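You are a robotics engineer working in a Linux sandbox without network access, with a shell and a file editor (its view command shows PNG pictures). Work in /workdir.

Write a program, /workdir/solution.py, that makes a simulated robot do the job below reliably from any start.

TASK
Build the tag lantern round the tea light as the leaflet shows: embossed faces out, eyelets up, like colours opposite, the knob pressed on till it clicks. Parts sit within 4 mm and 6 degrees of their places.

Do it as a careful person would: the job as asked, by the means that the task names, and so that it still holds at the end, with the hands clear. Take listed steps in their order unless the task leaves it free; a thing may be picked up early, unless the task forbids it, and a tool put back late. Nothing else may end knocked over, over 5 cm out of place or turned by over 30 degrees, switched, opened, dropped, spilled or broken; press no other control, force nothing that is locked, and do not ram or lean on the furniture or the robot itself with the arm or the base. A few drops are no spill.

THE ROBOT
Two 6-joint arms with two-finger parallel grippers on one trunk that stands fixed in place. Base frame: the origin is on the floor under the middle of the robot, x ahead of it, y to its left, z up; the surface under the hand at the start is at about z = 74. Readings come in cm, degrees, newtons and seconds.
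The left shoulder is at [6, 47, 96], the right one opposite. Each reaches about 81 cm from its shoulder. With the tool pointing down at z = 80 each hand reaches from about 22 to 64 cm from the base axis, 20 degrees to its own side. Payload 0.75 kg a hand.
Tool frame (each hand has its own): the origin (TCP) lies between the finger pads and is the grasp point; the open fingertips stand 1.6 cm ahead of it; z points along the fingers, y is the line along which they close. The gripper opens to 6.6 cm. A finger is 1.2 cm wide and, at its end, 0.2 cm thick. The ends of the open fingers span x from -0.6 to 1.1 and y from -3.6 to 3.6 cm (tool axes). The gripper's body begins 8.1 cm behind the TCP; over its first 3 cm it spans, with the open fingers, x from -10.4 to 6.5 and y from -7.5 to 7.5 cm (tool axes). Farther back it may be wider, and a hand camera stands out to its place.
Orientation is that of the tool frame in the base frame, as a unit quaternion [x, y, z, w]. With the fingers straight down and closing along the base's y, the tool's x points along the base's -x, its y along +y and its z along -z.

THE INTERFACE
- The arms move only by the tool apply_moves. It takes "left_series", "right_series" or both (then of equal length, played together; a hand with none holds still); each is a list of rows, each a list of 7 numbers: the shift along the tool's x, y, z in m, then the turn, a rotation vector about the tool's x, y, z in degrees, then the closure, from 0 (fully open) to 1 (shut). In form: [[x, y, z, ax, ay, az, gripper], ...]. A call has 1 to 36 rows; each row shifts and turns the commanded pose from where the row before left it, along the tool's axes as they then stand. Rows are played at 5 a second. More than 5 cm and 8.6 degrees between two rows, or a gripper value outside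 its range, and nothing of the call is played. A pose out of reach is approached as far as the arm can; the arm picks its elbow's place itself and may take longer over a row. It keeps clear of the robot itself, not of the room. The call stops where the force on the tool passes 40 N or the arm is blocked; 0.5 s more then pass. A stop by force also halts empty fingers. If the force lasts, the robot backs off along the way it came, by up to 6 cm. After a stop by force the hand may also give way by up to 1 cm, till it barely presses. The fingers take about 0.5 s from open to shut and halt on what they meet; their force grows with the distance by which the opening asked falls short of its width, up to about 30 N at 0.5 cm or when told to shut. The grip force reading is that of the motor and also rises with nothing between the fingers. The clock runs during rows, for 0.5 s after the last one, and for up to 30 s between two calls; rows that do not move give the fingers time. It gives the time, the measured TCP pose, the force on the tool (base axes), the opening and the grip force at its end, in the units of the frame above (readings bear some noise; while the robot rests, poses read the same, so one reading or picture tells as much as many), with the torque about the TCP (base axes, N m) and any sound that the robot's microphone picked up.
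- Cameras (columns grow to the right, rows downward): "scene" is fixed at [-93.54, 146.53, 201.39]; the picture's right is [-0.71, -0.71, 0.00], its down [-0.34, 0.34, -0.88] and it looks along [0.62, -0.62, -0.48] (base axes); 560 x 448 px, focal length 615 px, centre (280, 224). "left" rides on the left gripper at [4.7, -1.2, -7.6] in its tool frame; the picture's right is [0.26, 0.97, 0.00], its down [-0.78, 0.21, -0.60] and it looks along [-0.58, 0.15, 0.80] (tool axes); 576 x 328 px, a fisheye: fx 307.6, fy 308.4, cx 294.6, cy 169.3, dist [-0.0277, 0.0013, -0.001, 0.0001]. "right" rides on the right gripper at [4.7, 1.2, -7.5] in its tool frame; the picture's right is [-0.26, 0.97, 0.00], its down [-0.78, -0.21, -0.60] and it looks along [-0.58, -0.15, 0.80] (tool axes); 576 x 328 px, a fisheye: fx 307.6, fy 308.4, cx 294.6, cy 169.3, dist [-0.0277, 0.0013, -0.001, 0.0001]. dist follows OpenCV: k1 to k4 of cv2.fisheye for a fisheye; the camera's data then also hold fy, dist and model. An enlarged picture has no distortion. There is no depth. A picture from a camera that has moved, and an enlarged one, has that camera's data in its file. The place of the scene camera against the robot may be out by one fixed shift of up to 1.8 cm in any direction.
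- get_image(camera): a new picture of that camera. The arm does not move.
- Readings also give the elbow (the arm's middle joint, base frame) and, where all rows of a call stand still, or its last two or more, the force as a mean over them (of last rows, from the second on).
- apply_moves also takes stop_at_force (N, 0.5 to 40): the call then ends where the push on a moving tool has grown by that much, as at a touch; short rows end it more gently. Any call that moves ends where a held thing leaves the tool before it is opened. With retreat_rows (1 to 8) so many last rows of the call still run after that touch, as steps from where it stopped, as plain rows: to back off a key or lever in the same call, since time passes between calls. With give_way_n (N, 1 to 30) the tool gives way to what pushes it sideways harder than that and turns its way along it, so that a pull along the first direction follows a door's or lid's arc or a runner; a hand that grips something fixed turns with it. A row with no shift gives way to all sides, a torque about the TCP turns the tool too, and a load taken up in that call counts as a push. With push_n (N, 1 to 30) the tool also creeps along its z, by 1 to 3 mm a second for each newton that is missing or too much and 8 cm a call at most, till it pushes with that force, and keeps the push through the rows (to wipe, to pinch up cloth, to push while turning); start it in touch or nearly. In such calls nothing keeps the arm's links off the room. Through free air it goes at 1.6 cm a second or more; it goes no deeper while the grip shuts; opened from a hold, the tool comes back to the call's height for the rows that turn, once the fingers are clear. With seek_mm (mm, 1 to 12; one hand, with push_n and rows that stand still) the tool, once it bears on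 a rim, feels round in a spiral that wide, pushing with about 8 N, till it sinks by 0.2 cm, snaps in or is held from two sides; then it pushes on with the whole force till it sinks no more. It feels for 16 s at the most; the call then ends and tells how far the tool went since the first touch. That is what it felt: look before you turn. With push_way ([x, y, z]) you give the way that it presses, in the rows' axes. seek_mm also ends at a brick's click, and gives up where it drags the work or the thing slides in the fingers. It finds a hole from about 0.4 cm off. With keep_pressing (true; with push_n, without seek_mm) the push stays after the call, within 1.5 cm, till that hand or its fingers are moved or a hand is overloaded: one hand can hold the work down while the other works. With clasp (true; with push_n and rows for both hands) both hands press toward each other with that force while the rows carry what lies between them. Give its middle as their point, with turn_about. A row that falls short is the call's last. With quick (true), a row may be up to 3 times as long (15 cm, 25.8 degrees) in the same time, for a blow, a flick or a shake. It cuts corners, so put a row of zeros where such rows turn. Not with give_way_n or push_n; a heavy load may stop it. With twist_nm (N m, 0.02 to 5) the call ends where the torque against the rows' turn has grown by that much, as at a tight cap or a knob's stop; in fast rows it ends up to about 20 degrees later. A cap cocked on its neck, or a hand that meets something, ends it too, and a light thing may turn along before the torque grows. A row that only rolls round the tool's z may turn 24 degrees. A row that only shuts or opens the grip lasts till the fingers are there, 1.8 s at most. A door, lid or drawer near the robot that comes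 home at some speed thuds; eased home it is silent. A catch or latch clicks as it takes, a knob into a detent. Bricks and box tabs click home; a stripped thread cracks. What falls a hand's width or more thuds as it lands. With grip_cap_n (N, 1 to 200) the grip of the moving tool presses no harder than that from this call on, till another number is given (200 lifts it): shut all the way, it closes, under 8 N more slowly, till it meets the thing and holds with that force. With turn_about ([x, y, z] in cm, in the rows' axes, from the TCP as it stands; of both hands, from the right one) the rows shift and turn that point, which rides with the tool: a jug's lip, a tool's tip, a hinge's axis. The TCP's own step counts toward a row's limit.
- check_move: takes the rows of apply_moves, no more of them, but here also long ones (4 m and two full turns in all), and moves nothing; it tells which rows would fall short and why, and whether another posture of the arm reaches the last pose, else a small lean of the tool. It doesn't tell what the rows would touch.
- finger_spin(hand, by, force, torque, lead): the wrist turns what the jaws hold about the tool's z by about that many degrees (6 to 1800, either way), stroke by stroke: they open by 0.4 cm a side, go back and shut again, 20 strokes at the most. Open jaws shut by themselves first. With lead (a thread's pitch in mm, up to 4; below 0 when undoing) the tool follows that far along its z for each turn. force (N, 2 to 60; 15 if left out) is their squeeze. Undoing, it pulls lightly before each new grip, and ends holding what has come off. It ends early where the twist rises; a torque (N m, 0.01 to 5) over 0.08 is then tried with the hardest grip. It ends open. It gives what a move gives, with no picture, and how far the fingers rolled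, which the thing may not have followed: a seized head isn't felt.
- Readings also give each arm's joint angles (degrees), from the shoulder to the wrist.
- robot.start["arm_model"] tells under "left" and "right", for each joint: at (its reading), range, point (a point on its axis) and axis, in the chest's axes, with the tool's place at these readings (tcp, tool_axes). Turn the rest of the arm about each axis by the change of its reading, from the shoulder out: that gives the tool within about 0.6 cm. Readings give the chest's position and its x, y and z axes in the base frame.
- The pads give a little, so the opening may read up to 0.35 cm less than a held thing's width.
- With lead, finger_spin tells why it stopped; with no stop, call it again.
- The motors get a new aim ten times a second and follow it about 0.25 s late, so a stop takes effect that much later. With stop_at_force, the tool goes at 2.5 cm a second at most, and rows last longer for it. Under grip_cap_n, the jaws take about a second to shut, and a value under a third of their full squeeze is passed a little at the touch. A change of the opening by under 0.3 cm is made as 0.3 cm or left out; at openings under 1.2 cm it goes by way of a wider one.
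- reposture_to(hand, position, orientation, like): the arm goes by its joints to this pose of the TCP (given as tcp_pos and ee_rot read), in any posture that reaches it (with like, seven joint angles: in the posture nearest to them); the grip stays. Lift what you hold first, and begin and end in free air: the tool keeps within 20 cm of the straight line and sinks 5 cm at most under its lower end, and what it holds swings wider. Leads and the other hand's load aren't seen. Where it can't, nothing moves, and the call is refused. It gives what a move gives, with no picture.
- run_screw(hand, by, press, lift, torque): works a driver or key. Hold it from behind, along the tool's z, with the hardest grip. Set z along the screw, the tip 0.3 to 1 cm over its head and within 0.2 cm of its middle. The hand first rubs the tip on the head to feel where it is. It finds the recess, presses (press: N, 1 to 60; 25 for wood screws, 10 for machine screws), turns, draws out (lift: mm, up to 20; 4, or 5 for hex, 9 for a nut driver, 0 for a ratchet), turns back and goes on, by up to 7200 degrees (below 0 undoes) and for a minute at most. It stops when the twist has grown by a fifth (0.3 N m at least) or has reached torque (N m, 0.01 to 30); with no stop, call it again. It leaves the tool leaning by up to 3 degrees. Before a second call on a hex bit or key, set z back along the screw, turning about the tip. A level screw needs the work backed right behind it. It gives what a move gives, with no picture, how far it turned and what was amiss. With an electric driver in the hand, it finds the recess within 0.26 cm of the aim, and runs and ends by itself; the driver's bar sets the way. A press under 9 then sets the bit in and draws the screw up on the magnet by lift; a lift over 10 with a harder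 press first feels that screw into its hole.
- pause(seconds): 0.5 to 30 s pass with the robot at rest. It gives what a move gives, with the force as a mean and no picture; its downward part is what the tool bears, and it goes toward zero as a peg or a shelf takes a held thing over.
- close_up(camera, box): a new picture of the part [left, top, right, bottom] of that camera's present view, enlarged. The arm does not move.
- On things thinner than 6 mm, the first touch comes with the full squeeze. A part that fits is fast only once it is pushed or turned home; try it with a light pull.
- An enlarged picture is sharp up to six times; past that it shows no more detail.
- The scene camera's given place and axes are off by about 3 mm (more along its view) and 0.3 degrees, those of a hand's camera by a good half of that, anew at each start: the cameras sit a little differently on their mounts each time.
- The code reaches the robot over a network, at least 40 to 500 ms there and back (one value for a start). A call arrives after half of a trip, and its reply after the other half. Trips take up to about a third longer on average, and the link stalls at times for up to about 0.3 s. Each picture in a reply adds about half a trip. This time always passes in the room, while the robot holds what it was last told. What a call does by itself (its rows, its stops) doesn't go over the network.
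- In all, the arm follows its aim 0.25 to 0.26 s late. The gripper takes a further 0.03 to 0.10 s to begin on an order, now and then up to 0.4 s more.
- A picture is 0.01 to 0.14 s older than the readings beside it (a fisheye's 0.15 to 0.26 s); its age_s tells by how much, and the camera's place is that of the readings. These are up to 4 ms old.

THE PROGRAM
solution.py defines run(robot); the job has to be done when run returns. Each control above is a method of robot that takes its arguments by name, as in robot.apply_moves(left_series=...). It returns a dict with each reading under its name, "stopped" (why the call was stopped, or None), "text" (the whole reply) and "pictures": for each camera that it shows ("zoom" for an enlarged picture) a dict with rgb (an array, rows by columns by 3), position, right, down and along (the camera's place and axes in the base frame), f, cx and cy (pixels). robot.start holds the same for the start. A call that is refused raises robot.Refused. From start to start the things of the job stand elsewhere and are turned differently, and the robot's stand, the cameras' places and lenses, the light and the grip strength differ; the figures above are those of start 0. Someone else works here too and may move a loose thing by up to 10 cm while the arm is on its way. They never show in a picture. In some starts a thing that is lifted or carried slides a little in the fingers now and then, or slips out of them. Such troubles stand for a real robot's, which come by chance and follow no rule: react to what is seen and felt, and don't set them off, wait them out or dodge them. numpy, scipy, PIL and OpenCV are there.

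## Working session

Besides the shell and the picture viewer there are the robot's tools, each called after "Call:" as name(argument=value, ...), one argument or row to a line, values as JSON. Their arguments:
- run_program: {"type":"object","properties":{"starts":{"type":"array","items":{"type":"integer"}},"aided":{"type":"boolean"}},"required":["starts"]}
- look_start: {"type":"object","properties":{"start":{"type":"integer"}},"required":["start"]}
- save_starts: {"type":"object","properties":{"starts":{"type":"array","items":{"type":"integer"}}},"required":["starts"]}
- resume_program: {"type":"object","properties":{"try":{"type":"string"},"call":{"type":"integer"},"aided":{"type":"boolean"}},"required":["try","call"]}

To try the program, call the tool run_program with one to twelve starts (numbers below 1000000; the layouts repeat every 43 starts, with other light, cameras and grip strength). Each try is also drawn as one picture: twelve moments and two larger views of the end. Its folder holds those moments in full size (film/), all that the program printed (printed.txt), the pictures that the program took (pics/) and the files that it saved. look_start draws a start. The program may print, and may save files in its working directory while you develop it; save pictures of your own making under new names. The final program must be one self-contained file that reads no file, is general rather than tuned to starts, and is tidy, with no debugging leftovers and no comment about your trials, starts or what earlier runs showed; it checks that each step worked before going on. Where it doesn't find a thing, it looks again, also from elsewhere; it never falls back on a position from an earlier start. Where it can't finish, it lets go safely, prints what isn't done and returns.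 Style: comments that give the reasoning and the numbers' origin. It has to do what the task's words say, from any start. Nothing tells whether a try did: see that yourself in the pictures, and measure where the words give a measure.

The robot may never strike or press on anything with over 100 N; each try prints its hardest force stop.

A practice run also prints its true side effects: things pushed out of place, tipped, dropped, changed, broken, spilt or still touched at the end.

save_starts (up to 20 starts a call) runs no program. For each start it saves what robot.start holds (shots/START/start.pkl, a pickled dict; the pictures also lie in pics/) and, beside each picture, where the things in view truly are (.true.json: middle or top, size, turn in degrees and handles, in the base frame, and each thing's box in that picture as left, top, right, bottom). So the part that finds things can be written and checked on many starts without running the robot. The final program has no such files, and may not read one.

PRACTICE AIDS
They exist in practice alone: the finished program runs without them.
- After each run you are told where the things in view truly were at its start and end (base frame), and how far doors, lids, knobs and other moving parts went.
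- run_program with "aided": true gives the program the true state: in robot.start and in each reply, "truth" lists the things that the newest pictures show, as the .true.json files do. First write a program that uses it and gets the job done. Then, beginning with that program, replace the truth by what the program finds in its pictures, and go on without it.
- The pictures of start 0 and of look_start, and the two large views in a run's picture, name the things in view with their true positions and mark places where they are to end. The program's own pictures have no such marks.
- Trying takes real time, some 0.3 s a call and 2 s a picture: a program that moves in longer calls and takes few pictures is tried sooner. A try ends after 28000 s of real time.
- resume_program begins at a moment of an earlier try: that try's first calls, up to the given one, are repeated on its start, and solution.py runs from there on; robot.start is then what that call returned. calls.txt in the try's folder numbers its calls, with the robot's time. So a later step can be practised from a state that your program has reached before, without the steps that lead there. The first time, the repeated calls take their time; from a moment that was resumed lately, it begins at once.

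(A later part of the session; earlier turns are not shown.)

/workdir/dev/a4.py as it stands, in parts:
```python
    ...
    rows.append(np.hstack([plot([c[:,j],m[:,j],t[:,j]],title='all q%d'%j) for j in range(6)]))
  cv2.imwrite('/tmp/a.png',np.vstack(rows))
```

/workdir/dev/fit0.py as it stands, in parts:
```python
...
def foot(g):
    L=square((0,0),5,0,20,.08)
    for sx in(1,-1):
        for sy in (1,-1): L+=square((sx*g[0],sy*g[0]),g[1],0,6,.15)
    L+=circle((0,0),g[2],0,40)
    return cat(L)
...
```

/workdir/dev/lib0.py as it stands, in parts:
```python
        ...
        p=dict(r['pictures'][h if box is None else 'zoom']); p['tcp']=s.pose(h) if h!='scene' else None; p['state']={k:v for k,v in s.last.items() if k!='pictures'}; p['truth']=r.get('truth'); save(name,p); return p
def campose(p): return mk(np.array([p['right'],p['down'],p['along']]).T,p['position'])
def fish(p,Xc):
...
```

```bash
mkdir -p /workdir/src; cd /workdir/src; cat > p10_geometry.py <<'EOF'
import itertools

import cv2
import numpy as np
from scipy.optimize import least_squares
from scipy.spatial import ConvexHull
from scipy.spatial.transform import Rotation

# ======================================================================================
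# Geometry. Lengths are in cm and angles in degrees; a pose is a 4 x 4 matrix.
# ======================================================================================

UP = np.array([0.0, 0.0, 1.0])
DOWN = np.diag([-1.0, 1.0, -1.0])  # the tool's axes with the fingers straight down
RAD = np.pi / 180


def turn(vector):
    """The rotation matrix of a rotation vector."""
    return cv2.Rodrigues(np.asarray(vector, float) * RAD)[0]


def turn_of(R):
    return Rotation.from_matrix(R[:3, :3]).as_rotvec() / RAD


def pose(at=(0, 0, 0), R=None):
    T = np.eye(4)
    T[:3, 3] = at
    if R is not None:
        T[:3, :3] = R
    return T


def upright(at, yaw=0.0):
    return pose(at, turn([0, 0, yaw]))


def inverse(T):
    return pose(-T[:3, :3].T @ T[:3, 3], T[:3, :3].T)


def apply(T, points):
    return np.asarray(points, float) @ T[:3, :3].T + T[:3, 3]


def shifted(T, by):
    """T moved along the base's axes."""
    return pose(T[:3, 3] + by, T[:3, :3])


def twist(six):
    return pose(six[:3], turn(six[3:]))


def difference(A, B):
    """Shift and turn that lead from pose B to pose A, in the base's axes."""
    return np.r_[A[:3, 3] - B[:3, 3], turn_of(A[:3, :3] @ B[:3, :3].T)]


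def unit(v):
    return v / np.maximum(np.linalg.norm(v, axis=-1, keepdims=True), 1e-12)


def yaw_of(T):
    return np.arctan2(T[1, 0], T[0, 0]) / RAD


def tilt_of(T):
    return np.arccos(np.clip(T[2, 2], -1, 1)) / RAD


def bearing(v):
    return np.arctan2(v[1], v[0]) / RAD


def heading(angle):
    return np.array([np.cos(angle * RAD), np.sin(angle * RAD), 0.0])


def wrap(angle, period=360.0):
    return (angle + period / 2) % period - period / 2


def tool(at, toward=0.0, lean=0.0, roll=0.0):
    """A tool pose: the fingers point down, leaning `toward` a compass direction."""
    return pose(at, turn([0, 0, toward]) @ turn([0, -lean, 0]) @ DOWN @ turn([0, 0, roll]))


def box_corners(x, y, z):
    return np.array(list(itertools.product(x, y, z)), float)


def square_stack(*levels):
    """Corners of squares about the z axis, given as (half width, z)."""
    return np.vstack([box_corners((-h, h), (-h, h), (z,)) for h, z in levels])


def round_stack(*levels, sides=32):
    """Points on circles about the z axis, given as (radius, z)."""
    a = np.arange(sides) * 2 * np.pi / sides
    return np.vstack([np.c_[r * np.cos(a), r * np.sin(a), np.full(sides, z)] for r, z in levels])


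def hull_planes(points):
    """The planes (normal, offset) of a convex hull; inside is where all are negative."""
    planes = ConvexHull(points).equations
    return planes[np.unique(np.round(planes, 4) + 0.0, axis=0, return_index=True)[1]]
EOF
cat > p20_shapes.py <<'EOF'


# ======================================================================================
# Shapes: what the parts and the hand look like, as edges to be found in pictures and
# convex solids that hide what lies behind them.
# ======================================================================================

class Shape:
    """Edge samples (point, direction, the normals of both faces) and convex solids."""

    def __init__(self, colour=None):
        self.colour = colour  # tells from 0 to 1 whether a pixel may belong to the part
        self.samples = np.zeros((0, 14))
        self.solids = []
        self.corners = []

    def edge(self, a, b, n1, n2, smooth=False, inner=False, step=0.2, margin=0.08):
        """A smooth edge shows only as an outline; behind an inner one lies the part itself."""
        a, b = np.array(a, float), np.array(b, float)
        length = np.linalg.norm(b - a)
        margin = min(margin, length / 3)
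        count = max(1, int(round((length - 2 * margin) / step)))
        at = margin + (np.arange(count) + 0.5) * (length - 2 * margin) / count
        rest = np.r_[(b - a) / length, unit(np.array(n1, float)), unit(np.array(n2, float)), smooth, inner]
        rows = np.c_[a + at[:, None] * rest[:3], np.tile(rest, (count, 1))]
        self.samples = np.vstack([self.samples, rows])

    def loop(self, corners, face, hole=False, **options):
        """The rim of a flat face, or of a hole in it; corners run anticlockwise about `face`."""
        for a, b in zip(corners, np.roll(corners, -1, axis=0)):
            self.edge(a, b, face, np.cross(b - a, face) * (-1 if hole else 1), **options)

    def solid(self, points, edges=True, **options):
        self.solids.append(hull_planes(points))
        self.corners.append(points)
        if edges:
            hull = ConvexHull(points)
            for i, neighbours in enumerate(hull.neighbors):
                for j in neighbours[neighbours > i]:
                    n1, n2 = hull.equations[i, :3], hull.equations[j, :3]
                    if n1 @ n2 < 0.9999:
                        a, b = points[np.intersect1d(hull.simplices[i], hull.simplices[j])]
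                        self.edge(a, b, n1, n2, smooth=n1 @ n2 > 0.85, **options)
        return self

    def hides(self, eye, points):
        """Which of the points the solids hide from the eye (both in the shape's frame)."""
        hidden = np.zeros(len(points), bool)
        way = eye - points
        far = np.linalg.norm(way, axis=1)
        way = way / far[:, None]
        for planes in self.solids:
            height = points @ planes[:, :3].T + planes[:, 3] + 0.015  # an edge must not hide itself
            rate = way @ planes[:, :3].T
            cross = -height / np.where(np.abs(rate) < 1e-9, 1e-9, rate)
            enter = np.where(rate < 0, cross, 0).max(1).clip(0)
            leave = np.where(rate >= 0, cross, np.inf).min(1)
            hidden |= enter < np.minimum(leave, far)
        return hidden


def square(half, z, centre=(0, 0)):
    return np.array([[centre[0] + half * x, centre[1] + half * y, z]
                     for x, y in ((1, -1), (1, 1), (-1, 1), (-1, -1))])


def circle(radius, z, centre=(0, 0), sides=24):
    return round_stack((radius, z), sides=sides) + [centre[0], centre[1], 0]


TABLE_Z = 74.0
BOARD_Z = TABLE_Z + 0.8
FOOT_HEIGHT = 2.2
PITCH = 3.15  # sockets, posts and the frame's holes lie this far from both centre lines
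CORNERS = [np.array([x * PITCH, y * PITCH, 0.0]) for x, y in ((1, 1), (-1, 1), (-1, -1), (1, -1))]
SOCKET_DEPTH = 1.6
RECESS_DEPTH = 0.5
POST_LENGTH = 12.6
PIN_LENGTH = 0.8
TAG_WIDTH, TAG_HEIGHT = 5.4, 10.8


def make_foot():
    """Origin: the middle of the top face."""
    shape = Shape(is_walnut)
    shape.solid(square_stack((5, -FOOT_HEIGHT), (5, 0)), edges=False)
    shape.loop(square(5, 0), UP, margin=0.5, step=0.3)
    shape.loop(square(5, -FOOT_HEIGHT)[::-1], -UP, margin=0.5, step=0.6)
    for corner in CORNERS:
        shape.loop(square(0.825, 0, corner), UP, hole=True, inner=True, margin=0.12)
    shape.loop(circle(2.0, 0, sides=40), UP, hole=True, inner=True, step=0.4)
    return shape


def make_post():
    """Origin: the middle of the lower end."""
    shape = Shape(is_black)
    top = POST_LENGTH
    shape.solid(square_stack((0.8, 0), (0.8, top)), edges=False)
    shape.solid(round_stack((0.3, top), (0.3, top + 0.45), (0.12, top + PIN_LENGTH), sides=16), inner=True)
    for k in range(4):
        R = turn([0, 0, 90 * k])
        x, y = R[:, 0], R[:, 1]
        shape.edge(0.8 * (x + y), 0.8 * (x + y) + (top - 0.15) * UP, x, y, step=0.3)
        for side in (y, -y):
            lip = 0.8 * x + 0.16 * side
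            shape.edge(lip, lip + (top - 0.2) * UP, x, -side, inner=True, step=0.6)
            shape.edge(lip, 0.8 * (x + side), x, -UP, step=0.1, margin=0.06)
            shape.edge(0.78 * x + 0.23 * side + top * UP, 0.78 * (x + side) + top * UP, x, UP, step=0.12)
    return shape


def make_hand(opening, margin=0.0):
    """The hand in its tool frame: two wedge fingers, the rail, the motor and two cameras."""
    shape = Shape()
    m = margin
    for side in (1, -1):
        finger = np.vstack([box_corners((-wide - m, wide + m), (inner - m, outer + m), (z,))
                            for wide, inner, outer, z in ((0.6, 0, 0.2, 1.6 + m), (2.8, 0.35, 2.2, -4.0),
                                                          (2.8, 0.45, 2.7, -5.5), (2.1, 0.45, 2.7, -8.1))])
        shape.solid((finger + [0, opening / 2, 0]) * [1, side, 1], edges=False)
    for x, y, z in (((-2.2, 2.2), (-7.5, 7.5), (-10.8, -8.1)), ((-3.6, 3.6), (-4.5, 4.5), (-11.0, -10.2)),
                    ((-4.2, 2.2), (-3.0, 3.0), (-20.0, -10.2)), ((-13.5, -4.0), (-2.4, 2.4), (-15.0, -9.4)),
                    ((2.2, 6.5), (-2.4, 2.4), (-10.6, -8.1))):
        shape.solid(box_corners(*[(low - m, high + m) for low, high in (x, y, z)]), edges=False)
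    return shape
EOF
cat > p15_colours.py <<'EOF'


# ======================================================================================
# Colours. Each test takes pixels (R, G, B) and tells from 0 to 1 how well they fit.
# ======================================================================================

def ramp(value, none, full):
    return np.clip((value - none) / (full - none), 0, 1)


def is_black(rgb):
    return ramp(rgb.max(-1), 95, 60)


def is_walnut(rgb):
    return ramp(rgb[..., 0], 170, 140) * ramp(rgb[..., 0] - rgb[..., 2], -4, 4)
EOF
cat > p30_vision.py <<'EOF'


# ======================================================================================
# Vision: poses are found by laying the shapes' edges on the edges in the pictures.
# ======================================================================================

class Body:
    """A frame with an uncertain pose against its parent (the base if there is none).

    `doubt` is the spread of that pose along and about its own axes."""

    def __init__(self, T, shape=None, parent=None, doubt=(0,) * 6, name=""):
        self.T, self.shape, self.parent, self.name = T, shape, parent, name
        self.doubt = np.array(doubt, float)

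    @property
    def world(self):
        return self.T if self.parent is None else self.parent.world @ self.T

    @property
    def at(self):
        return self.world[:3, 3]

    def rides_on(self, other):
        return self is other or (self.parent is not None and self.parent.rides_on(other))


class View:
    """A picture, the camera that took it, and the bodies that may stand in its way."""

    def __init__(self, picture, camera, blockers=(), gain=1.0):
        self.lens = {key: value for key, value in picture.items() if key != "rgb"}
        self.rgb = picture["rgb"].astype(np.float32) * np.float32(gain)
        self.soft = cv2.GaussianBlur(self.rgb, (0, 0), 0.9)
        self.camera, self.blockers = camera, list(blockers)
        self.size = np.array(self.rgb.shape[1::-1])

    def project(self, points):
        return project(self.lens, apply(inverse(self.camera.world), points))

    def rays(self, pixels):
        """Unit directions, in the base's axes, of what shows at these pixels."""
        lens = self.lens
        flat = (np.asarray(pixels, float) - [lens["cx"], lens["cy"]]) / [lens["f"], lens.get("fy", lens["f"])]
        depth = np.ones(flat.shape[:-1])
        if "dist" in lens:
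            bent = np.maximum(np.linalg.norm(flat, axis=-1), 1e-9)
            angle = bent
            for _ in range(4):
                angle = bent / fisheye_factor(lens, angle)
            depth = bent / np.tan(angle)
        return unit(np.concatenate([flat, depth[..., None]], -1)) @ self.camera.world[:3, :3].T

    def on_plane(self, pixels, z):
        rays, eye = self.rays(pixels), self.camera.at
        return eye + rays * ((z - eye[2]) / np.minimum(rays[..., 2:], -1e-6))

    def sees(self, points, bodies=(), border=3):
        eye = self.camera.world
        pixels = self.project(points)
        seen = ((pixels > border) & (pixels < self.size - border)).all(1) & ((points - eye[:3, 3]) @ eye[:3, 2] > 1)
        for body in dict.fromkeys([*bodies, *self.blockers]):
            back = inverse(body.world)
            seen[seen] = ~body.shape.hides(apply(back, eye[:3, 3]), apply(back, points[seen]))
        return seen

    def colours(self, pixels):
        grid = (np.asarray(pixels) - 0.5).astype(np.float32)
        flat = grid.reshape(len(grid), -1, 2)
        taken = cv2.remap(self.soft, flat[..., 0], flat[..., 1], cv2.INTER_LINEAR, borderMode=cv2.BORDER_REPLICATE)
        return taken.reshape(grid.shape[:-1] + (3,))


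def fisheye_factor(lens, angle):
    return 1 + sum(k * angle ** (2 * i + 2) for i, k in enumerate(lens["dist"]))


def project(lens, points):
    """Pixels of points that are given in the camera's axes."""
    if "dist" in lens:
        radius = np.maximum(np.linalg.norm(points[..., :2], axis=-1), 1e-9)
        angle = np.arctan2(radius, points[..., 2])
        scale = angle * fisheye_factor(lens, np.minimum(angle, 1.6)) / radius
    else:
        scale = 1 / np.maximum(points[..., 2], 1e-3)
    return points[..., :2] * scale[..., None] * [lens["f"], lens.get("fy", lens["f"])] + [lens["cx"], lens["cy"]]


class Edges:
    """The edge samples of one body that one view shows, and how they move with the free poses."""

    def __init__(self, view, body, others, free, most=260):
        T, eye = body.world, view.camera.at
        rows = body.shape.samples
        sight = unit(apply(inverse(T), eye) - rows[:, :3])
        facing = np.c_[(sight * rows[:, 6:9]).sum(1), (sight * rows[:, 9:12]).sum(1)]
        outline = facing.min(1) < 0
        along = np.abs((sight * rows[:, 3:6]).sum(1))
        keep = (facing.max(1) > 0) & (outline | (rows[:, 12] == 0)) & (along < 0.995)
        keep[keep] = view.sees(apply(T, rows[keep, :3]), others)
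        index = np.flatnonzero(keep)
        if len(index) > most:
            index = index[np.linspace(0, len(index) - 1, most).astype(int)]
        rows, facing = rows[index], facing[index]
        self.view, self.body, self.count = view, body, len(index)
        self.outer = outline[index] & (rows[:, 13] == 0)
        self.points = points = apply(T, rows[:, :3])
        self.pixels = view.project(points)
        slope = np.stack([view.project(points + 0.01 * axis) - self.pixels for axis in np.eye(3)], -1) / 0.01
        self.tangent = unit(np.einsum("nij,nj->ni", slope, rows[:, 3:6] @ T[:3, :3].T))
        normal = self.tangent[:, ::-1] * [1, -1]
        pull = np.einsum("ni,nij->nj", normal, slope)
        outward = np.where((pull * ((rows[:, 6:9] + rows[:, 9:12]) @ T[:3, :3].T)).sum(1) < 0, -1, 1)[:, None]
        self.normal, pull = normal * outward, pull * outward
        columns = []
        for node in free:
            W = node.world
            sign = int(body.rides_on(node)) - int(view.camera.rides_on(node))
            columns += [sign * pull @ W[:3, :3], sign * RAD * np.cross(points - W[:3, 3], pull) @ W[:3, :3]]
        self.jacobian = np.hstack(columns) if columns else np.zeros((self.count, 0))

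    def scan(self, reach):
        """Edge strength (0 to 1) and colour gradient at each pixel step across the samples."""
        steps = np.arange(-reach - 3, reach + 4)
        across = self.pixels[:, None] + steps[None, :, None] * self.normal[:, None]
        # Averaging along the edge calms the camera's grain and the parts' textures.
        rgb = sum(self.view.colours(across + k * self.tangent[:, None]) for k in (-4, -2, 0, 2, 4)) / 5
        gradient = np.linalg.norm(rgb[:, 4:-2] - rgb[:, 2:-4], axis=-1)
        # A step counts in proportion to the brightness there, so dark parts get their due.
        contrast = gradient / (rgb[:, 3:-3].mean(-1) + 25)
        strength = contrast ** 2 / (contrast ** 2 + 0.11 ** 2)
        own = self.body.shape.colour(rgb)
        inside, outside = own[:, :-6], own[:, 6:]
        fits = np.where(self.outer[:, None], inside * (1 - 0.35 * outside), 0.3 + 0.7 * np.maximum(inside, outside))
        return strength * fits, gradient


class Fit:
    """Moves the free bodies, within their doubt, until the targets' edges lie on the pictures'."""

    def __init__(self, views, targets, free):
        self.views, self.targets, self.free = views, targets, free
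        self.start = [node.T for node in free]
        self.spread = np.maximum(np.concatenate([node.doubt for node in free]), 1e-4)
        self.random = np.random.default_rng(0)

    def edges(self):
        found = [Edges(view, body, self.targets, self.free) for view in self.views for body in self.targets]
        return [edges for edges in found if edges.count]

    def offset(self):
        """How far the free bodies have gone from their starts, in units of their doubt."""
        gone = [inverse(start) @ node.T for start, node in zip(self.start, self.free)]
        return np.concatenate([np.r_[T[:3, 3], turn_of(T)] for T in gone]) / self.spread

    def move(self, step):
        for node, six in zip(self.free, (step * self.spread).reshape(-1, 6)):
            node.T = node.T @ twist(six)

    def search(self, scale=1.0):
        """A random search that narrows round by round; edges are blurred to match its width."""
        groups = self.edges()
        if not groups:
            return self
        J = np.vstack([edges.jacobian for edges in groups]) * self.spread
        reach = int(np.clip(2.8 * scale * np.percentile(np.linalg.norm(J, axis=1), 85), 6, 110))
        strength = np.vstack([edges.scan(reach)[0] for edges in groups]).astype(np.float32)
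        rows, gone = np.arange(len(J))[None] * strength.shape[1], self.offset()
        tries = self.random.normal(size=(1500, len(gone))) * scale * 1.2
        tries[0] = 0
        blur = reach / 9
        while True:
            table = cv2.dilate(strength, np.ones((1, 2 * int(blur / 2) + 1), np.uint8))
            table = cv2.GaussianBlur(table, (2 * int(2 * blur) + 1, 1), blur * 0.7)
            table -= 0.6 * cv2.blur(table, (2 * int(4 * blur) + 1, 1))  # busy texture is no edge
            table[:, [0, -1]] = 0
            moved = tries.astype(np.float32) @ J.T.astype(np.float32)
            taken = table.ravel()[rows + np.clip(moved + (reach + 0.5), 0, 2 * reach).astype(np.int32)]
            worth = taken.mean(1) - 0.002 * ((tries + gone) ** 2).sum(1)
            best = tries[np.argsort(-worth)[:40]]
            if blur < 1.3:
                break
            # New tries scatter round the best ones by about the blur, in every direction that shows.
            scatter = np.linalg.inv(J.T @ J / len(J) / (0.6 * blur) ** 2 + np.eye(len(gone)) / (0.5 * scale) ** 2)
            noise = self.random.normal(size=(760, len(gone))) @ np.linalg.cholesky(scatter).T
            tries = np.vstack([best, best[(self.random.random(760) ** 2 * 40).astype(int)] + noise])
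            blur *= 0.68
        self.move(best[0])
        return self

    def polish(self, reaches=(6, 4, 3)):
        """Robust least squares on the nearest strong edge of each sample."""
        self.sigma = self.spread.copy()
        for reach in reaches:
            groups = self.edges()
            if not groups:
                break
            J = np.vstack([edges.jacobian for edges in groups]) * self.spread
            miss, weight = (np.concatenate(part) for part in zip(*(nearest_edge(edges, reach) for edges in groups)))
            step, gone = np.zeros(J.shape[1]), self.offset()
            for _ in range(5):
                # Neighbouring samples err alike, so each counts as if it were good to 2 pixels only.
                w = weight / (1 + ((miss - J @ step) / (0.25 * reach)) ** 2) / 2.0 ** 2
                information = J.T @ (J * w[:, None]) + np.eye(len(step))
                step = np.linalg.solve(information, J.T @ (w * miss) - gone)
            self.move(step)
            self.sigma = np.sqrt(np.diag(np.linalg.inv(information))) * self.spread
        return self

    def run(self):
        return self.search(1.0).search(0.3).polish()

    def support(self, body=None):
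        """The share of the samples in sight that lie on an edge, and how many are in sight."""
        groups = [edges for edges in self.edges() if body in (None, edges.body)]
        if not groups:
            return 0.0, 0
        miss, weight = (np.concatenate(part) for part in zip(*(nearest_edge(edges, 3) for edges in groups)))
        return float(np.mean(ramp(weight, 0.1, 0.4) * (np.abs(miss) < 1.6))), len(miss)


def nearest_edge(edges, reach):
    """For each sample: how many pixels outward the best edge lies, and how strong it is."""
    strength, gradient = edges.scan(reach + 1)
    before, here, after = gradient[:, :-2], gradient[:, 1:-1], gradient[:, 2:]
    steps = np.arange(-reach, reach + 1)
    worth = strength[:, 1:-1] * ((here >= before) & (here > after)) * np.exp(-0.5 * (steps / reach) ** 2)
    row, best = np.arange(len(worth)), worth.argmax(1)
    a, b, c = before[row, best], here[row, best], after[row, best]
    return steps[best] + np.clip(0.5 * (a - c) / np.minimum(a - 2 * b + c, -1e-6), -0.5, 0.5), worth[row, best]
EOF
cat > /workdir/dev/load.py <<'EOF'
import glob,pickle,sys,time
for _f in sorted(glob.glob('/workdir/src/p*.py')): exec(compile(open(_f).read(),_f,'exec'))
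np.set_printoptions(precision=2,suppress=True,linewidth=170)
def overlay(view,bodies,gamma=.7,hand=False):
    im=(np.clip(view.rgb[:,:,::-1]/255,0,1)**gamma*255).astype('u1').copy()
    for b in bodies:
        e=Edges(view,b,bodies,[],most=600)
        if not e.count: continue
        m,w=nearest_edge(e,3)
        for u,mm,ww in zip(e.pixels,m,w):
            col=(0,255,0) if abs(mm)<1.6 and ww>.25 else (0,0,255)
            cv2.circle(im,(int((u[0]-.5)*16),int((u[1]-.5)*16)),13,col,-1,cv2.LINE_AA,4)
    if hand:
        for b in view.blockers:
            for c in b.shape.corners[:2]:
                P=apply(b.world,c); H=ConvexHull(c)
                S=np.vstack([P[s[i]]+np.linspace(0,1,30)[:,None]*(P[s[(i+1)%3]]-P[s[i]]) for s in H.simplices for i in range(3)])
                S=S[(S-view.camera.at)@view.camera.world[:3,2]>.3]
                for u in view.project(S):
                    if abs(u).max()<2000: cv2.circle(im,(int(u[0]),int(u[1])),1,(255,255,0),-1)
    return im
def sheet(ims,cols=3,sc=1.,out='/tmp/a.png',names=None):
    ims=[cv2.resize(i,None,fx=sc,fy=sc,interpolation=cv2.INTER_AREA if sc<1 else cv2.INTER_CUBIC) if sc!=1 else i for i in ims]
    h=max(i.shape[0] for i in ims); w=max(i.shape[1] for i in ims); rows=(len(ims)+cols-1)//cols
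    M=np.zeros((rows*h,cols*w,3),np.uint8)
    for k,i in enumerate(ims):
        r,c=divmod(k,cols); M[r*h:r*h+i.shape[0],c*w:c*w+i.shape[1]]=i
        cv2.putText(M,str(names[k] if names else k),(c*w+3,r*h+13),0,0.45,(0,255,255),1)
    cv2.imwrite(out,M)
def campose(p): return pose(p['position'],np.array([p['right'],p['down'],p['along']]).T)
EOF
cd /workdir; cat > dev/t1.py <<'EOF'
from load import *
FOOT=make_foot(); ims=[]; t0=time.time(); G=[]
for run,c,yaw in [('008_start10',(38.7,-4.3),88),('008_start4',(50,-4.3),-173)]:
    for k in range(0,28,2):
        p=pickle.load(open(f'runs/{run}/f{k:02d}.pkl','rb'))
        hand=Body(p['tcp'],make_hand(6.6),doubt=[.6,.6,.6,3.5,3.5,3]); cam=Body(inverse(p['tcp'])@campose(p),parent=hand)
        v=View(p,cam,[hand]); foot=Body(upright([*c,76.2],yaw),FOOT)
        F=Fit([v],[foot],[hand]).search().run(); print(k,F.support(),difference(hand.T,p['tcp']),F.sigma)
        if k in(2,8,22): ims.append(overlay(v,[foot],hand=True))
        e=Edges(v,foot,[],[hand],600); m,w=nearest_edge(e,3); L=apply(inverse(foot.T),e.points); sc=np.linalg.norm(e.jacobian[:,:3],axis=1)
        s=(np.abs(L[:,:2]).max(1)<4.5)&(np.abs(L[:,:2]).min(1)>2.1)&(w>.4); r=(np.linalg.norm(L,axis=1)<2.1)&(w>.4); o=(np.abs(L[:,:2]).max(1)>4.9)&(w>.4)
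        G.append([np.median(m[x]/sc[x]) for x in (s,r,o)])
print(time.time()-t0); print(np.median(G,0)*10); sheet(ims)
EOF
python3 dev/t1.py
```

```text
0 (0.9163480042407263, 260) [ 0.53 -1.48  0.3  -1.25  3.51  0.62] [0.15 0.15 0.1  0.39 0.45 0.14]
2 (0.9002255534313977, 260) [ 0.2  -0.96  0.18 -1.3   3.69  2.72] [0.1  0.14 0.05 0.54 0.45 0.15]
4 (0.968636685074904, 260) [ 0.25 -0.72  0.15 -0.92  3.42  0.61] [0.07 0.12 0.04 0.49 0.33 0.14]
6 (0.916106725044831, 260) [ 0.27 -0.9   0.2  -1.21  3.63  2.12] [0.11 0.1  0.06 0.44 0.5  0.14]
8 (0.9671539103868091, 260) [ 0.8  -0.74 -0.3  -2.7   3.39  0.53] [0.04 0.04 0.05 0.19 0.21 0.11]
10 (0.9632411827079842, 260) [ 0.62 -1.2  -0.23 -2.3   2.8   0.36] [0.06 0.07 0.06 0.23 0.26 0.11]
12 (0.9613596438979491, 260) [ 0.56 -0.61 -0.52 -1.3   3.48  1.21] [0.1  0.09 0.07 0.27 0.31 0.11]
14 (0.9221355107633284, 260) [ 0.15  0.34 -0.    1.79 -0.84  0.46] [0.15 0.14 0.08 0.36 0.45 0.13]
16 (0.9537976402713169, 260) [-0.04  0.23  0.03  1.48 -1.06  1.19] [0.08 0.13 0.04 0.53 0.35 0.14]
18 (0.8686115316758004, 260) [-0.02  0.2   0.06  1.44 -1.01  0.29] [0.11 0.12 0.05 0.47 0.48 0.13]
20 (0.8871429734168647, 260) [ 0.02  0.33 -0.48  2.49 -0.24 -0.1 ] [0.09 0.09 0.06 0.37 0.46 0.14]
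22 (0.9379868224568915, 260) [-0.14 -0.23  0.    1.83 -0.56 -1.23] [0.04 0.04 0.05 0.2  0.22 0.11]
24 (0.9434806071619822, 260) [-0.17 -0.05 -0.02  1.57 -1.07 -0.34] [0.06 0.08 0.06 0.28 0.24 0.11]
26 (0.9435836922219054, 260) [ 0.26 -0.1  -0.17  1.4  -1.15 -0.37] [0.11 0.1  0.07 0.28 0.34 0.11]
0 (0.9549424049563896, 260) [-0.25  0.05  0.65  1.18 -0.42  2.38] [0.15 0.15 0.07 0.39 0.43 0.12]
2 (0.945300935884951, 260) [-0.26  0.08  0.27  0.96 -0.19  2.41] [0.09 0.1  0.05 0.4  0.4  0.13]
4 (0.8899032712272714, 260) [-0.26 -0.03 -0.16  0.24  0.4   2.35] [0.1  0.09 0.05 0.35 0.46 0.12]
6 (0.8906245978756798, 260) [-0.24  0.07  0.27  0.84 -0.28  2.48] [0.1  0.1  0.05 0.39 0.44 0.13]
8 (0.97222239867999, 260) [-0.33 -0.02  0.3  -0.26 -0.92  1.96] [0.04 0.05 0.05 0.19 0.2  0.1 ]
10 (0.9352357457310172, 260) [-0.49  0.14  0.23  0.21 -0.43  2.63] [0.05 0.09 0.05 0.29 0.22 0.1 ]
12 (0.9593885920063004, 260) [-0.3   0.04  0.27  0.72 -0.61  2.34] [0.1  0.1  0.06 0.27 0.31 0.11]
14 (0.9790968483895105, 260) [ 0.09  0.45  0.35 -4.16  4.93 -0.37] [0.12 0.13 0.11 0.28 0.33 0.13]
16 (0.9726790192850456, 260) [ 0.13  0.49  0.32 -4.03  5.   -0.31] [0.11 0.13 0.11 0.28 0.33 0.13]
18 (0.9675588994496681, 260) [ 0.23  0.42  0.38 -3.97  4.91 -0.58] [0.1  0.12 0.1  0.28 0.31 0.13]
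20 (0.9625014937199453, 260) [ 0.23  0.38  0.34 -3.99  4.94 -0.57] [0.1  0.12 0.1  0.28 0.32 0.13]
22 (0.9421962846510524, 260) [ 1.    0.99  0.16 -3.23  5.05  4.55] [0.04 0.04 0.05 0.19 0.21 0.11]
24 (0.9690729463902804, 260) [ 0.48  0.57  0.57 -4.45  4.71  2.92] [0.06 0.08 0.05 0.26 0.22 0.11]
26 (0.9734727114801962, 260) [ 0.2   0.46  0.27 -4.02  5.35  0.99] [0.1  0.1  0.08 0.28 0.32 0.11]
1.373450756072998
[ 0.07  0.07 -0.02]
```

View /tmp/a.png

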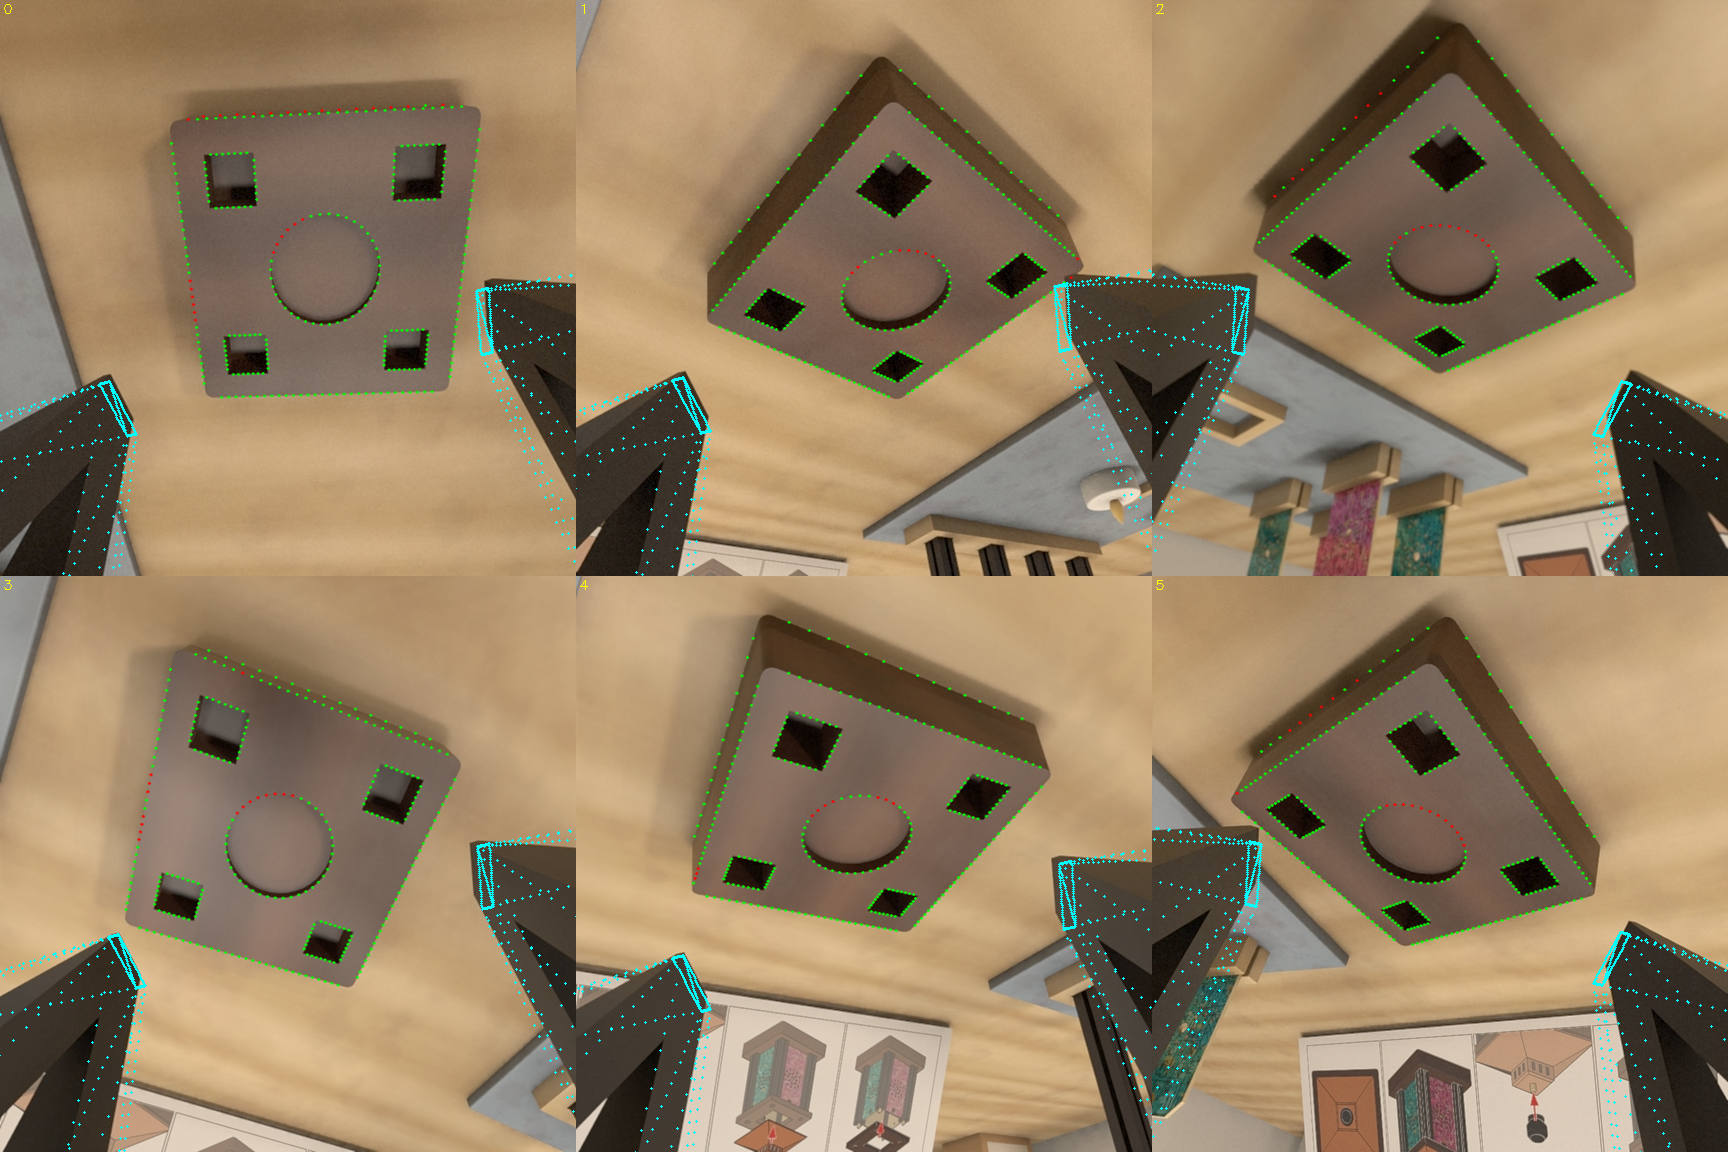

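```bash
cd /workdir/src; cat > p40_arm.py <<'EOF'


# ======================================================================================
# The arms.
# ======================================================================================

class Kinematics:
    """The six real joints of robot.start["arm_model"] (its third one is a dummy)."""

    JOINTS = [0, 1, 3, 4, 5, 6]

    def __init__(self, model, chest):
        self.home = np.array(model["at"])[self.JOINTS]
        self.limits = np.array(model["range"])[self.JOINTS]
        self.points = apply(chest, np.array(model["point"])[self.JOINTS])
        self.axes = unit(np.array(model["axis"])[self.JOINTS]) @ chest[:3, :3].T
        self.tool = chest @ pose(model["tcp"], Rotation.from_matrix(np.array(model["tool_axes"]).T).as_matrix())

    def chain(self, joints):
        """The tool's pose, and a point on each joint's axis with that axis."""
        R, shift = np.eye(3), np.zeros(3)
        points, axes = np.empty((6, 3)), np.empty((6, 3))
        for i, angle in enumerate(joints - self.home):
            points[i], axes[i] = R @ self.points[i] + shift, R @ self.axes[i]
            R = R @ turn(self.axes[i] * angle)
            shift = points[i] - R @ self.points[i]
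        return pose(shift, R) @ self.tool, points, axes

    def forward(self, joints):
        return self.chain(joints)[0]

    def solve(self, T, joints):
        """Joint angles for a pose, by damped Newton steps from `joints`; None if out of reach."""
        for _ in range(30):
            now, points, axes = self.chain(joints)
            miss = np.r_[T[:3, 3] - now[:3, 3], cv2.Rodrigues(T[:3, :3] @ now[:3, :3].T)[0].ravel() / RAD]
            if np.abs(miss).max() < 2e-3:
                return joints
            J = np.vstack([RAD * np.cross(axes, now[:3, 3] - points).T, axes.T])
            step = J.T @ np.linalg.solve(J @ J.T + 1e-5 * np.eye(6), miss)
            joints = joints + step * min(1.0, 25 / np.abs(step).max())
        return None


class Link:
    """The robot and its latest readings."""

    def __init__(self, robot):
        self.robot, self.readings = robot, robot.start

    def call(self, control, **arguments):
        reply = getattr(self.robot, control)(**arguments)
        if "time_s" in reply:
            self.readings = reply
        return reply


class Arm:
    """One arm, with what has been learnt about its errors.

    Three poses are kept apart: the commanded one, the one that the motors read (which
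    trails the command by the joints' friction) and the true one (the readings plus fixed
    joint offsets, plus what the latest picture showed beyond them)."""

    def __init__(self, link, side):
        start = link.robot.start
        self.link, self.side = link, side
        chest = pose(start["chest position"], np.array(start["chest axes"]).T)
        self.kinematics = Kinematics(start["arm_model"][side], chest)
        self.shoulder = self.kinematics.points[1]
        self.command = self.read_pose()
        self.closure = 0.0
        self.offsets = np.zeros(6)
        self.seen_error = np.eye(4)
        # Per joint, command minus reading = sag + direction * friction; both are learnt.
        self.lag = np.c_[np.zeros(6), [0.35, 0.65, 0.2, 0.2, 0.1, 0.2]]
        self.lag_doubt = np.array([np.diag([0.2, 0.12]) ** 2] * 6)
        picture = start["pictures"][side]
        self.lens = {key: value for key, value in picture.items() if key != "rgb"}
        self.mount = inverse(self.command) @ camera_pose(picture)
        self.held = None

    def reading(self, name):
        return self.link.readings[f"{self.side}_{name}"]

    def read_pose(self):
        return pose(self.reading("tcp_pos"), Rotation.from_quat(self.reading("ee_rot")).as_matrix())

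    def joints(self):
        """The motors' angles; the pose reading gives them more finely than their own readings."""
        rough = np.array(self.reading("joint angles"))[Kinematics.JOINTS]
        fine = self.kinematics.solve(self.read_pose(), rough)
        return rough if fine is None or np.abs(fine - rough).max() > 3 else fine

    def pose(self):
        return self.seen_error @ self.kinematics.forward(self.joints() + self.offsets)

    def correct(self, T):
        """A picture has shown that the tool is truly at T."""
        self.seen_error = T @ inverse(self.pose()) @ self.seen_error

    def solve(self, T, near=None):
        near = self.joints() if near is None else near
        joints = self.kinematics.solve(inverse(self.seen_error) @ T, near + self.offsets)
        return None if joints is None else joints - self.offsets

    def rows_through(self, path):
        """Rows that lead the command through these joint angles, one row for each."""
        rows = []
        for joints in path:
            T = self.kinematics.forward(joints)
            step = inverse(self.command) @ T
            parts = int(max(np.linalg.norm(step[:3, 3]) / 4.9, np.linalg.norm(turn_of(step)) / 8.5)) + 1
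            spin = turn_of(step) / parts
            for k in range(parts):
                rows.append([*(turn(-k * spin) @ step[:3, 3] / parts / 100), *spin, self.closure])
            self.command = T
        return rows

    def play(self, rows, **options):
        for first in range(0, len(rows), 36):
            series = [[float(value) for value in row] for row in rows[first:first + 36]]
            reply = self.link.call("apply_moves", **{f"{self.side}_series": series}, **options)
            if reply["stopped"]:
                self.lose_command()
                break
        return reply

    def lose_command(self):
        """After a stop or a felt move the command lies somewhere near the reading."""
        self.command = self.read_pose()
        self.lag[:, 0] = 0
        self.lag_doubt[:, 0, 0] += 0.5 ** 2

    def follow(self, path, free=True, **options):
        """Moves through joint angles, each joint's command leading by its friction.

        `free` says that nothing is touched, so the lag at the end tells of the joints alone."""
        first = self.joints()
        before, way, aims = first, np.zeros(6), []
        for joints in path:
            # Under 0.06 degrees (0.5 mm) a joint is better left resting in its dead band.
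            step = joints - before
            way = np.where(np.abs(step) > 0.06, np.sign(step), way)
            before = np.where(np.abs(step) > 0.06, joints, before)
            aims.append(joints + self.lag[:, 0] + 0.9 * way * self.lag[:, 1])
        reply = self.play(self.rows_through(aims + aims[-1:]), **options)
        if free and not reply["stopped"]:
            self.learn_lag(aims[-1], way, first)
        return reply

    def learn_lag(self, aim, way, first):
        """One Kalman step for each joint that has moved the way it was led."""
        now = self.joints()
        travelled = np.abs(now - first).sum()
        for i, noise in enumerate((0.06, 0.08, 0.08, 0.4, 0.2, 0.4)):
            P = self.lag_doubt[i] + np.diag([1e-3, 1e-4]) * (0.2 + travelled / 5)
            if way[i]:
                h = np.array([1.0, way[i]])
                gain = P @ h / (h @ P @ h + noise ** 2)
                self.lag[i] += gain * (aim[i] - now[i] - h @ self.lag[i])
                self.lag[i, 1] = np.clip(self.lag[i, 1], 0, 1.2)
                P = P - np.outer(gain, h @ P)
            self.lag_doubt[i] = P

    def line(self, *poses, step=2.0, **options):
        """Moves the true tool along straight lines, `step` cm (or thrice as many degrees) a row."""
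        path, joints, here = [], self.joints(), self.pose()
        for T in poses:
            way = difference(T, here)
            count = int(max(np.linalg.norm(way[:3]) / step, np.linalg.norm(way[3:]) / (3 * step))) + 1
            for part in np.arange(1, count + 1) / count:
                joints = self.solve(pose(here[:3, 3] + part * way[:3], turn(part * way[3:]) @ here[:3, :3]), joints)
                if joints is None:
                    raise Trouble(f"the {self.side} arm can't reach {np.round(T[:3, 3])}")
                path.append(joints)
            here = T
        return self.follow(path, **options)

    def grip(self, opening, **options):
        """Opens or shuts the fingers to that many cm, and tells what they then read."""
        self.closure = float(np.clip(1 - opening / 6.55, 0, 1))
        self.play([[0] * 6 + [self.closure]] * 2, **options)
        return self.reading("opening")


class Trouble(Exception):
    """A step can't be done."""


def camera_pose(picture):
    axes = np.array([picture["right"], picture["down"], picture["along"]]).T
    return pose(picture["position"], Rotation.from_matrix(axes).as_matrix())
EOF
cat > /workdir/dev/exp.py <<'EOF'
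from load import *
LOG=open('log.txt','w')
def log(*a): print(*a,file=LOG,flush=True)
FOOT=make_foot(); POST=make_post()
def th(robot,name): return [t for t in robot.start['truth'] if name in t['name']]
def lookpose(arm,c,dist,toward,lean,roll=0,up=16):
    T=tool([0,0,0],toward,lean,roll); M=arm.mount
    d=M[:3,:3]@np.array([0,-np.sin(up*RAD),np.cos(up*RAD)])
    T[:3,3]=np.array(c)-T[:3,:3]@(M[:3,3]+d*dist); return T
def jmove(arm,T):
    arm.seen_error=np.eye(4); q0=arm.joints(); q=arm.solve(T); n=int(abs(q-q0).max()/4)+2
    arm.follow([q0+(q-q0)*(1-np.cos(np.pi*k/n))/2 for k in range(1,n+1)])
def node(arm,doubt=(.25,.25,.25,.5,.5,.7)): 
    h=Body(arm.pose(),make_hand(arm.reading('opening'),.15),doubt=doubt,name=arm.side); h.cam=Body(arm.mount,parent=h); return h
def shoot(arm,h,pts,blockers=(),pad=12):
    u=project(arm.lens,apply(inverse(h.cam.world),pts)); lo,hi=u.min(0)-pad,u.max(0)+pad; c=(lo+hi)/2; r=max(48,(hi-lo).max()/2)
    box=[int(max(0,c[0]-r)),int(max(0,c[1]-r)),int(min(576,c[0]+r)),int(min(328,c[1]+r))]
    p=arm.link.call('close_up',camera=arm.side,box=box)['pictures']['zoom']
    return View(p,h.cam,[h,*blockers])
def footpts(W): return apply(W,square_stack((5,0),(5,-2.2)))
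def calib(arm,W):
    c=W[:3,3]; H=bearing(c-arm.shoulder); obs=[]; K=arm.kinematics
    for k,(dist,dh,lean) in enumerate([(28,0,15),(25,20,30),(25,-20,20)]):
        jmove(arm,lookpose(arm,c,dist,H+dh,lean)); h=node(arm,[.6,.6,.6,3.5,3.5,3]); v=shoot(arm,h,footpts(W),pad=40)
        Fit([v],[Body(W,FOOT)],[h]).search().run(); obs.append((arm.joints(),h.T))
        arm.offsets=least_squares(lambda x:np.r_[np.concatenate([difference(K.forward(q+x),T)/[.2,.2,.3,.3,.3,.3] for q,T in obs]),x/4],np.zeros(6)).x
    log('off',arm.side,arm.offsets)
park={'left':tool([32,40,105],-20,0),'right':tool([32,-40,105],20,0)}
EOF
cd /workdir; cat > solution.py <<'EOF'
import sys; sys.path.insert(0,'/workdir/dev')
from exp import *
def run(robot):
    link=Link(robot); L,R=Arm(link,'left'),Arm(link,'right'); f=th(robot,'foot')[0]; W=upright(f['centre'][:2]+[76.2],f['yaw'])
    jmove(R,park['right']); calib(L,W); rng=np.random.default_rng(0); foot=Body(W,FOOT)
    T0=lookpose(L,W[:3,3],21,-75,25); jmove(L,T0); E=[]
    for k in range(40):
        T=shifted(T0,rng.normal(size=3)*(.4 if k<20 else .1)); L.line(T); e=difference(L.pose(),T); E.append(e); log(k,e,L.lag.T.ravel())
    log(np.sqrt((np.array(E)[5:20]**2).mean(0)),np.sqrt((np.array(E)[20:]**2).mean(0)))
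    for k in range(5): L.play([[0]*7]); log('still',difference(L.pose(),T))
    for k in range(3): link.call('pause',seconds=1); log('pause',difference(L.pose(),T))
    T0=lookpose(L,W[:3,3],25,-75,25); jmove(L,T0); q0=L.joints(); out=[]
    for j,st in enumerate([.8,.6,.8,2,1.5,3]):
        q=q0.copy()
        for sg in [1]*5+[-1]*10+[1]*5:
            q[j]+=sg*st; L.follow([q.copy()]); h=node(L); v=shoot(L,h,footpts(W)); Fit([v],[foot],[h]).run()
            out.append((j,L.joints(),L.pose(),h.T))
    pickle.dump((out,L.kinematics.__dict__),open('out.pkl','wb'))
EOF
```

```text
(no output)
```

Call:
run_program(
  starts=[10],
  aided=true,
)

```text
start 10: the program ran to its end; ended at 199 s after 297 calls; force stops 0; side effects: none; picture: runs/012_start10/film.png
truly, at the start (base frame, cm): lantern foot middle [38.7, -4.3, 75.1], turned 88.0 degrees; battery tea light middle [45.5, 23.1, 76.6], turned 59.0 degrees; grooved post middle [56.0, 34.8, 81.5], turned -86.0 degrees; grooved post middle [56.4, 28.8, 81.5], turned -86.0 degrees; grooved post middle [56.8, 22.8, 81.5], turned -86.0 degrees; grooved post middle [57.2, 16.9, 81.5], turned -86.0 degrees; pink pierced tag middle [49.0, -23.0, 80.2], turned -90.0 degrees; teal pierced tag middle [49.0, -34.0, 80.2], turned -90.0 degrees; pink pierced tag middle [55.0, -34.0, 80.2], turned -90.0 degrees; teal pierced tag middle [55.0, -23.0, 80.2], turned -90.0 degrees; lantern top frame middle [42.4, 37.7, 75.6], turned -155.0 degrees; copper roof middle [33.8, -32.2, 77.5], turned -159.0 degrees; roof knob middle [42.0, -48.1, 75.0], turned -8.0 degrees; lantern tag board middle [45.0, -28.5, 75.5], turned -90.0 degrees; lantern post board middle [48.1, 25.3, 75.1], turned -86.0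 degrees; lantern leaflet middle [76.7, -5.0, 87.3], turned -92.0 degrees
truly, at the end (base frame, cm): lantern foot middle [38.7, -4.3, 75.1], turned 88.0 degrees; battery tea light middle [45.5, 23.1, 76.6], turned 59.0 degrees; grooved post middle [56.0, 34.8, 81.5], turned -86.0 degrees; grooved post middle [56.4, 28.8, 81.5], turned -86.0 degrees; grooved post middle [56.8, 22.8, 81.5], turned -86.0 degrees; grooved post middle [57.2, 16.9, 81.5], turned -86.0 degrees; pink pierced tag middle [49.0, -23.0, 80.2], turned -90.0 degrees; teal pierced tag middle [49.0, -34.0, 80.2], turned -90.0 degrees; pink pierced tag middle [55.0, -34.0, 80.2], turned -90.0 degrees; teal pierced tag middle [55.0, -23.0, 80.2], turned -90.0 degrees; lantern top frame middle [42.4, 37.7, 75.6], turned -155.0 degrees; copper roof middle [33.8, -32.2, 77.5], turned -159.0 degrees; roof knob middle [42.0, -48.1, 75.0], turned -8.0 degrees; lantern post board middle [48.1, 25.3, 75.1], turned -86.0 degrees; lantern tag board middle [45.0, -28.5, 75.5], turned -90.0 degrees; lantern leaflet middle [76.7, -5.0, 87.3], turned -92.0 degrees
```

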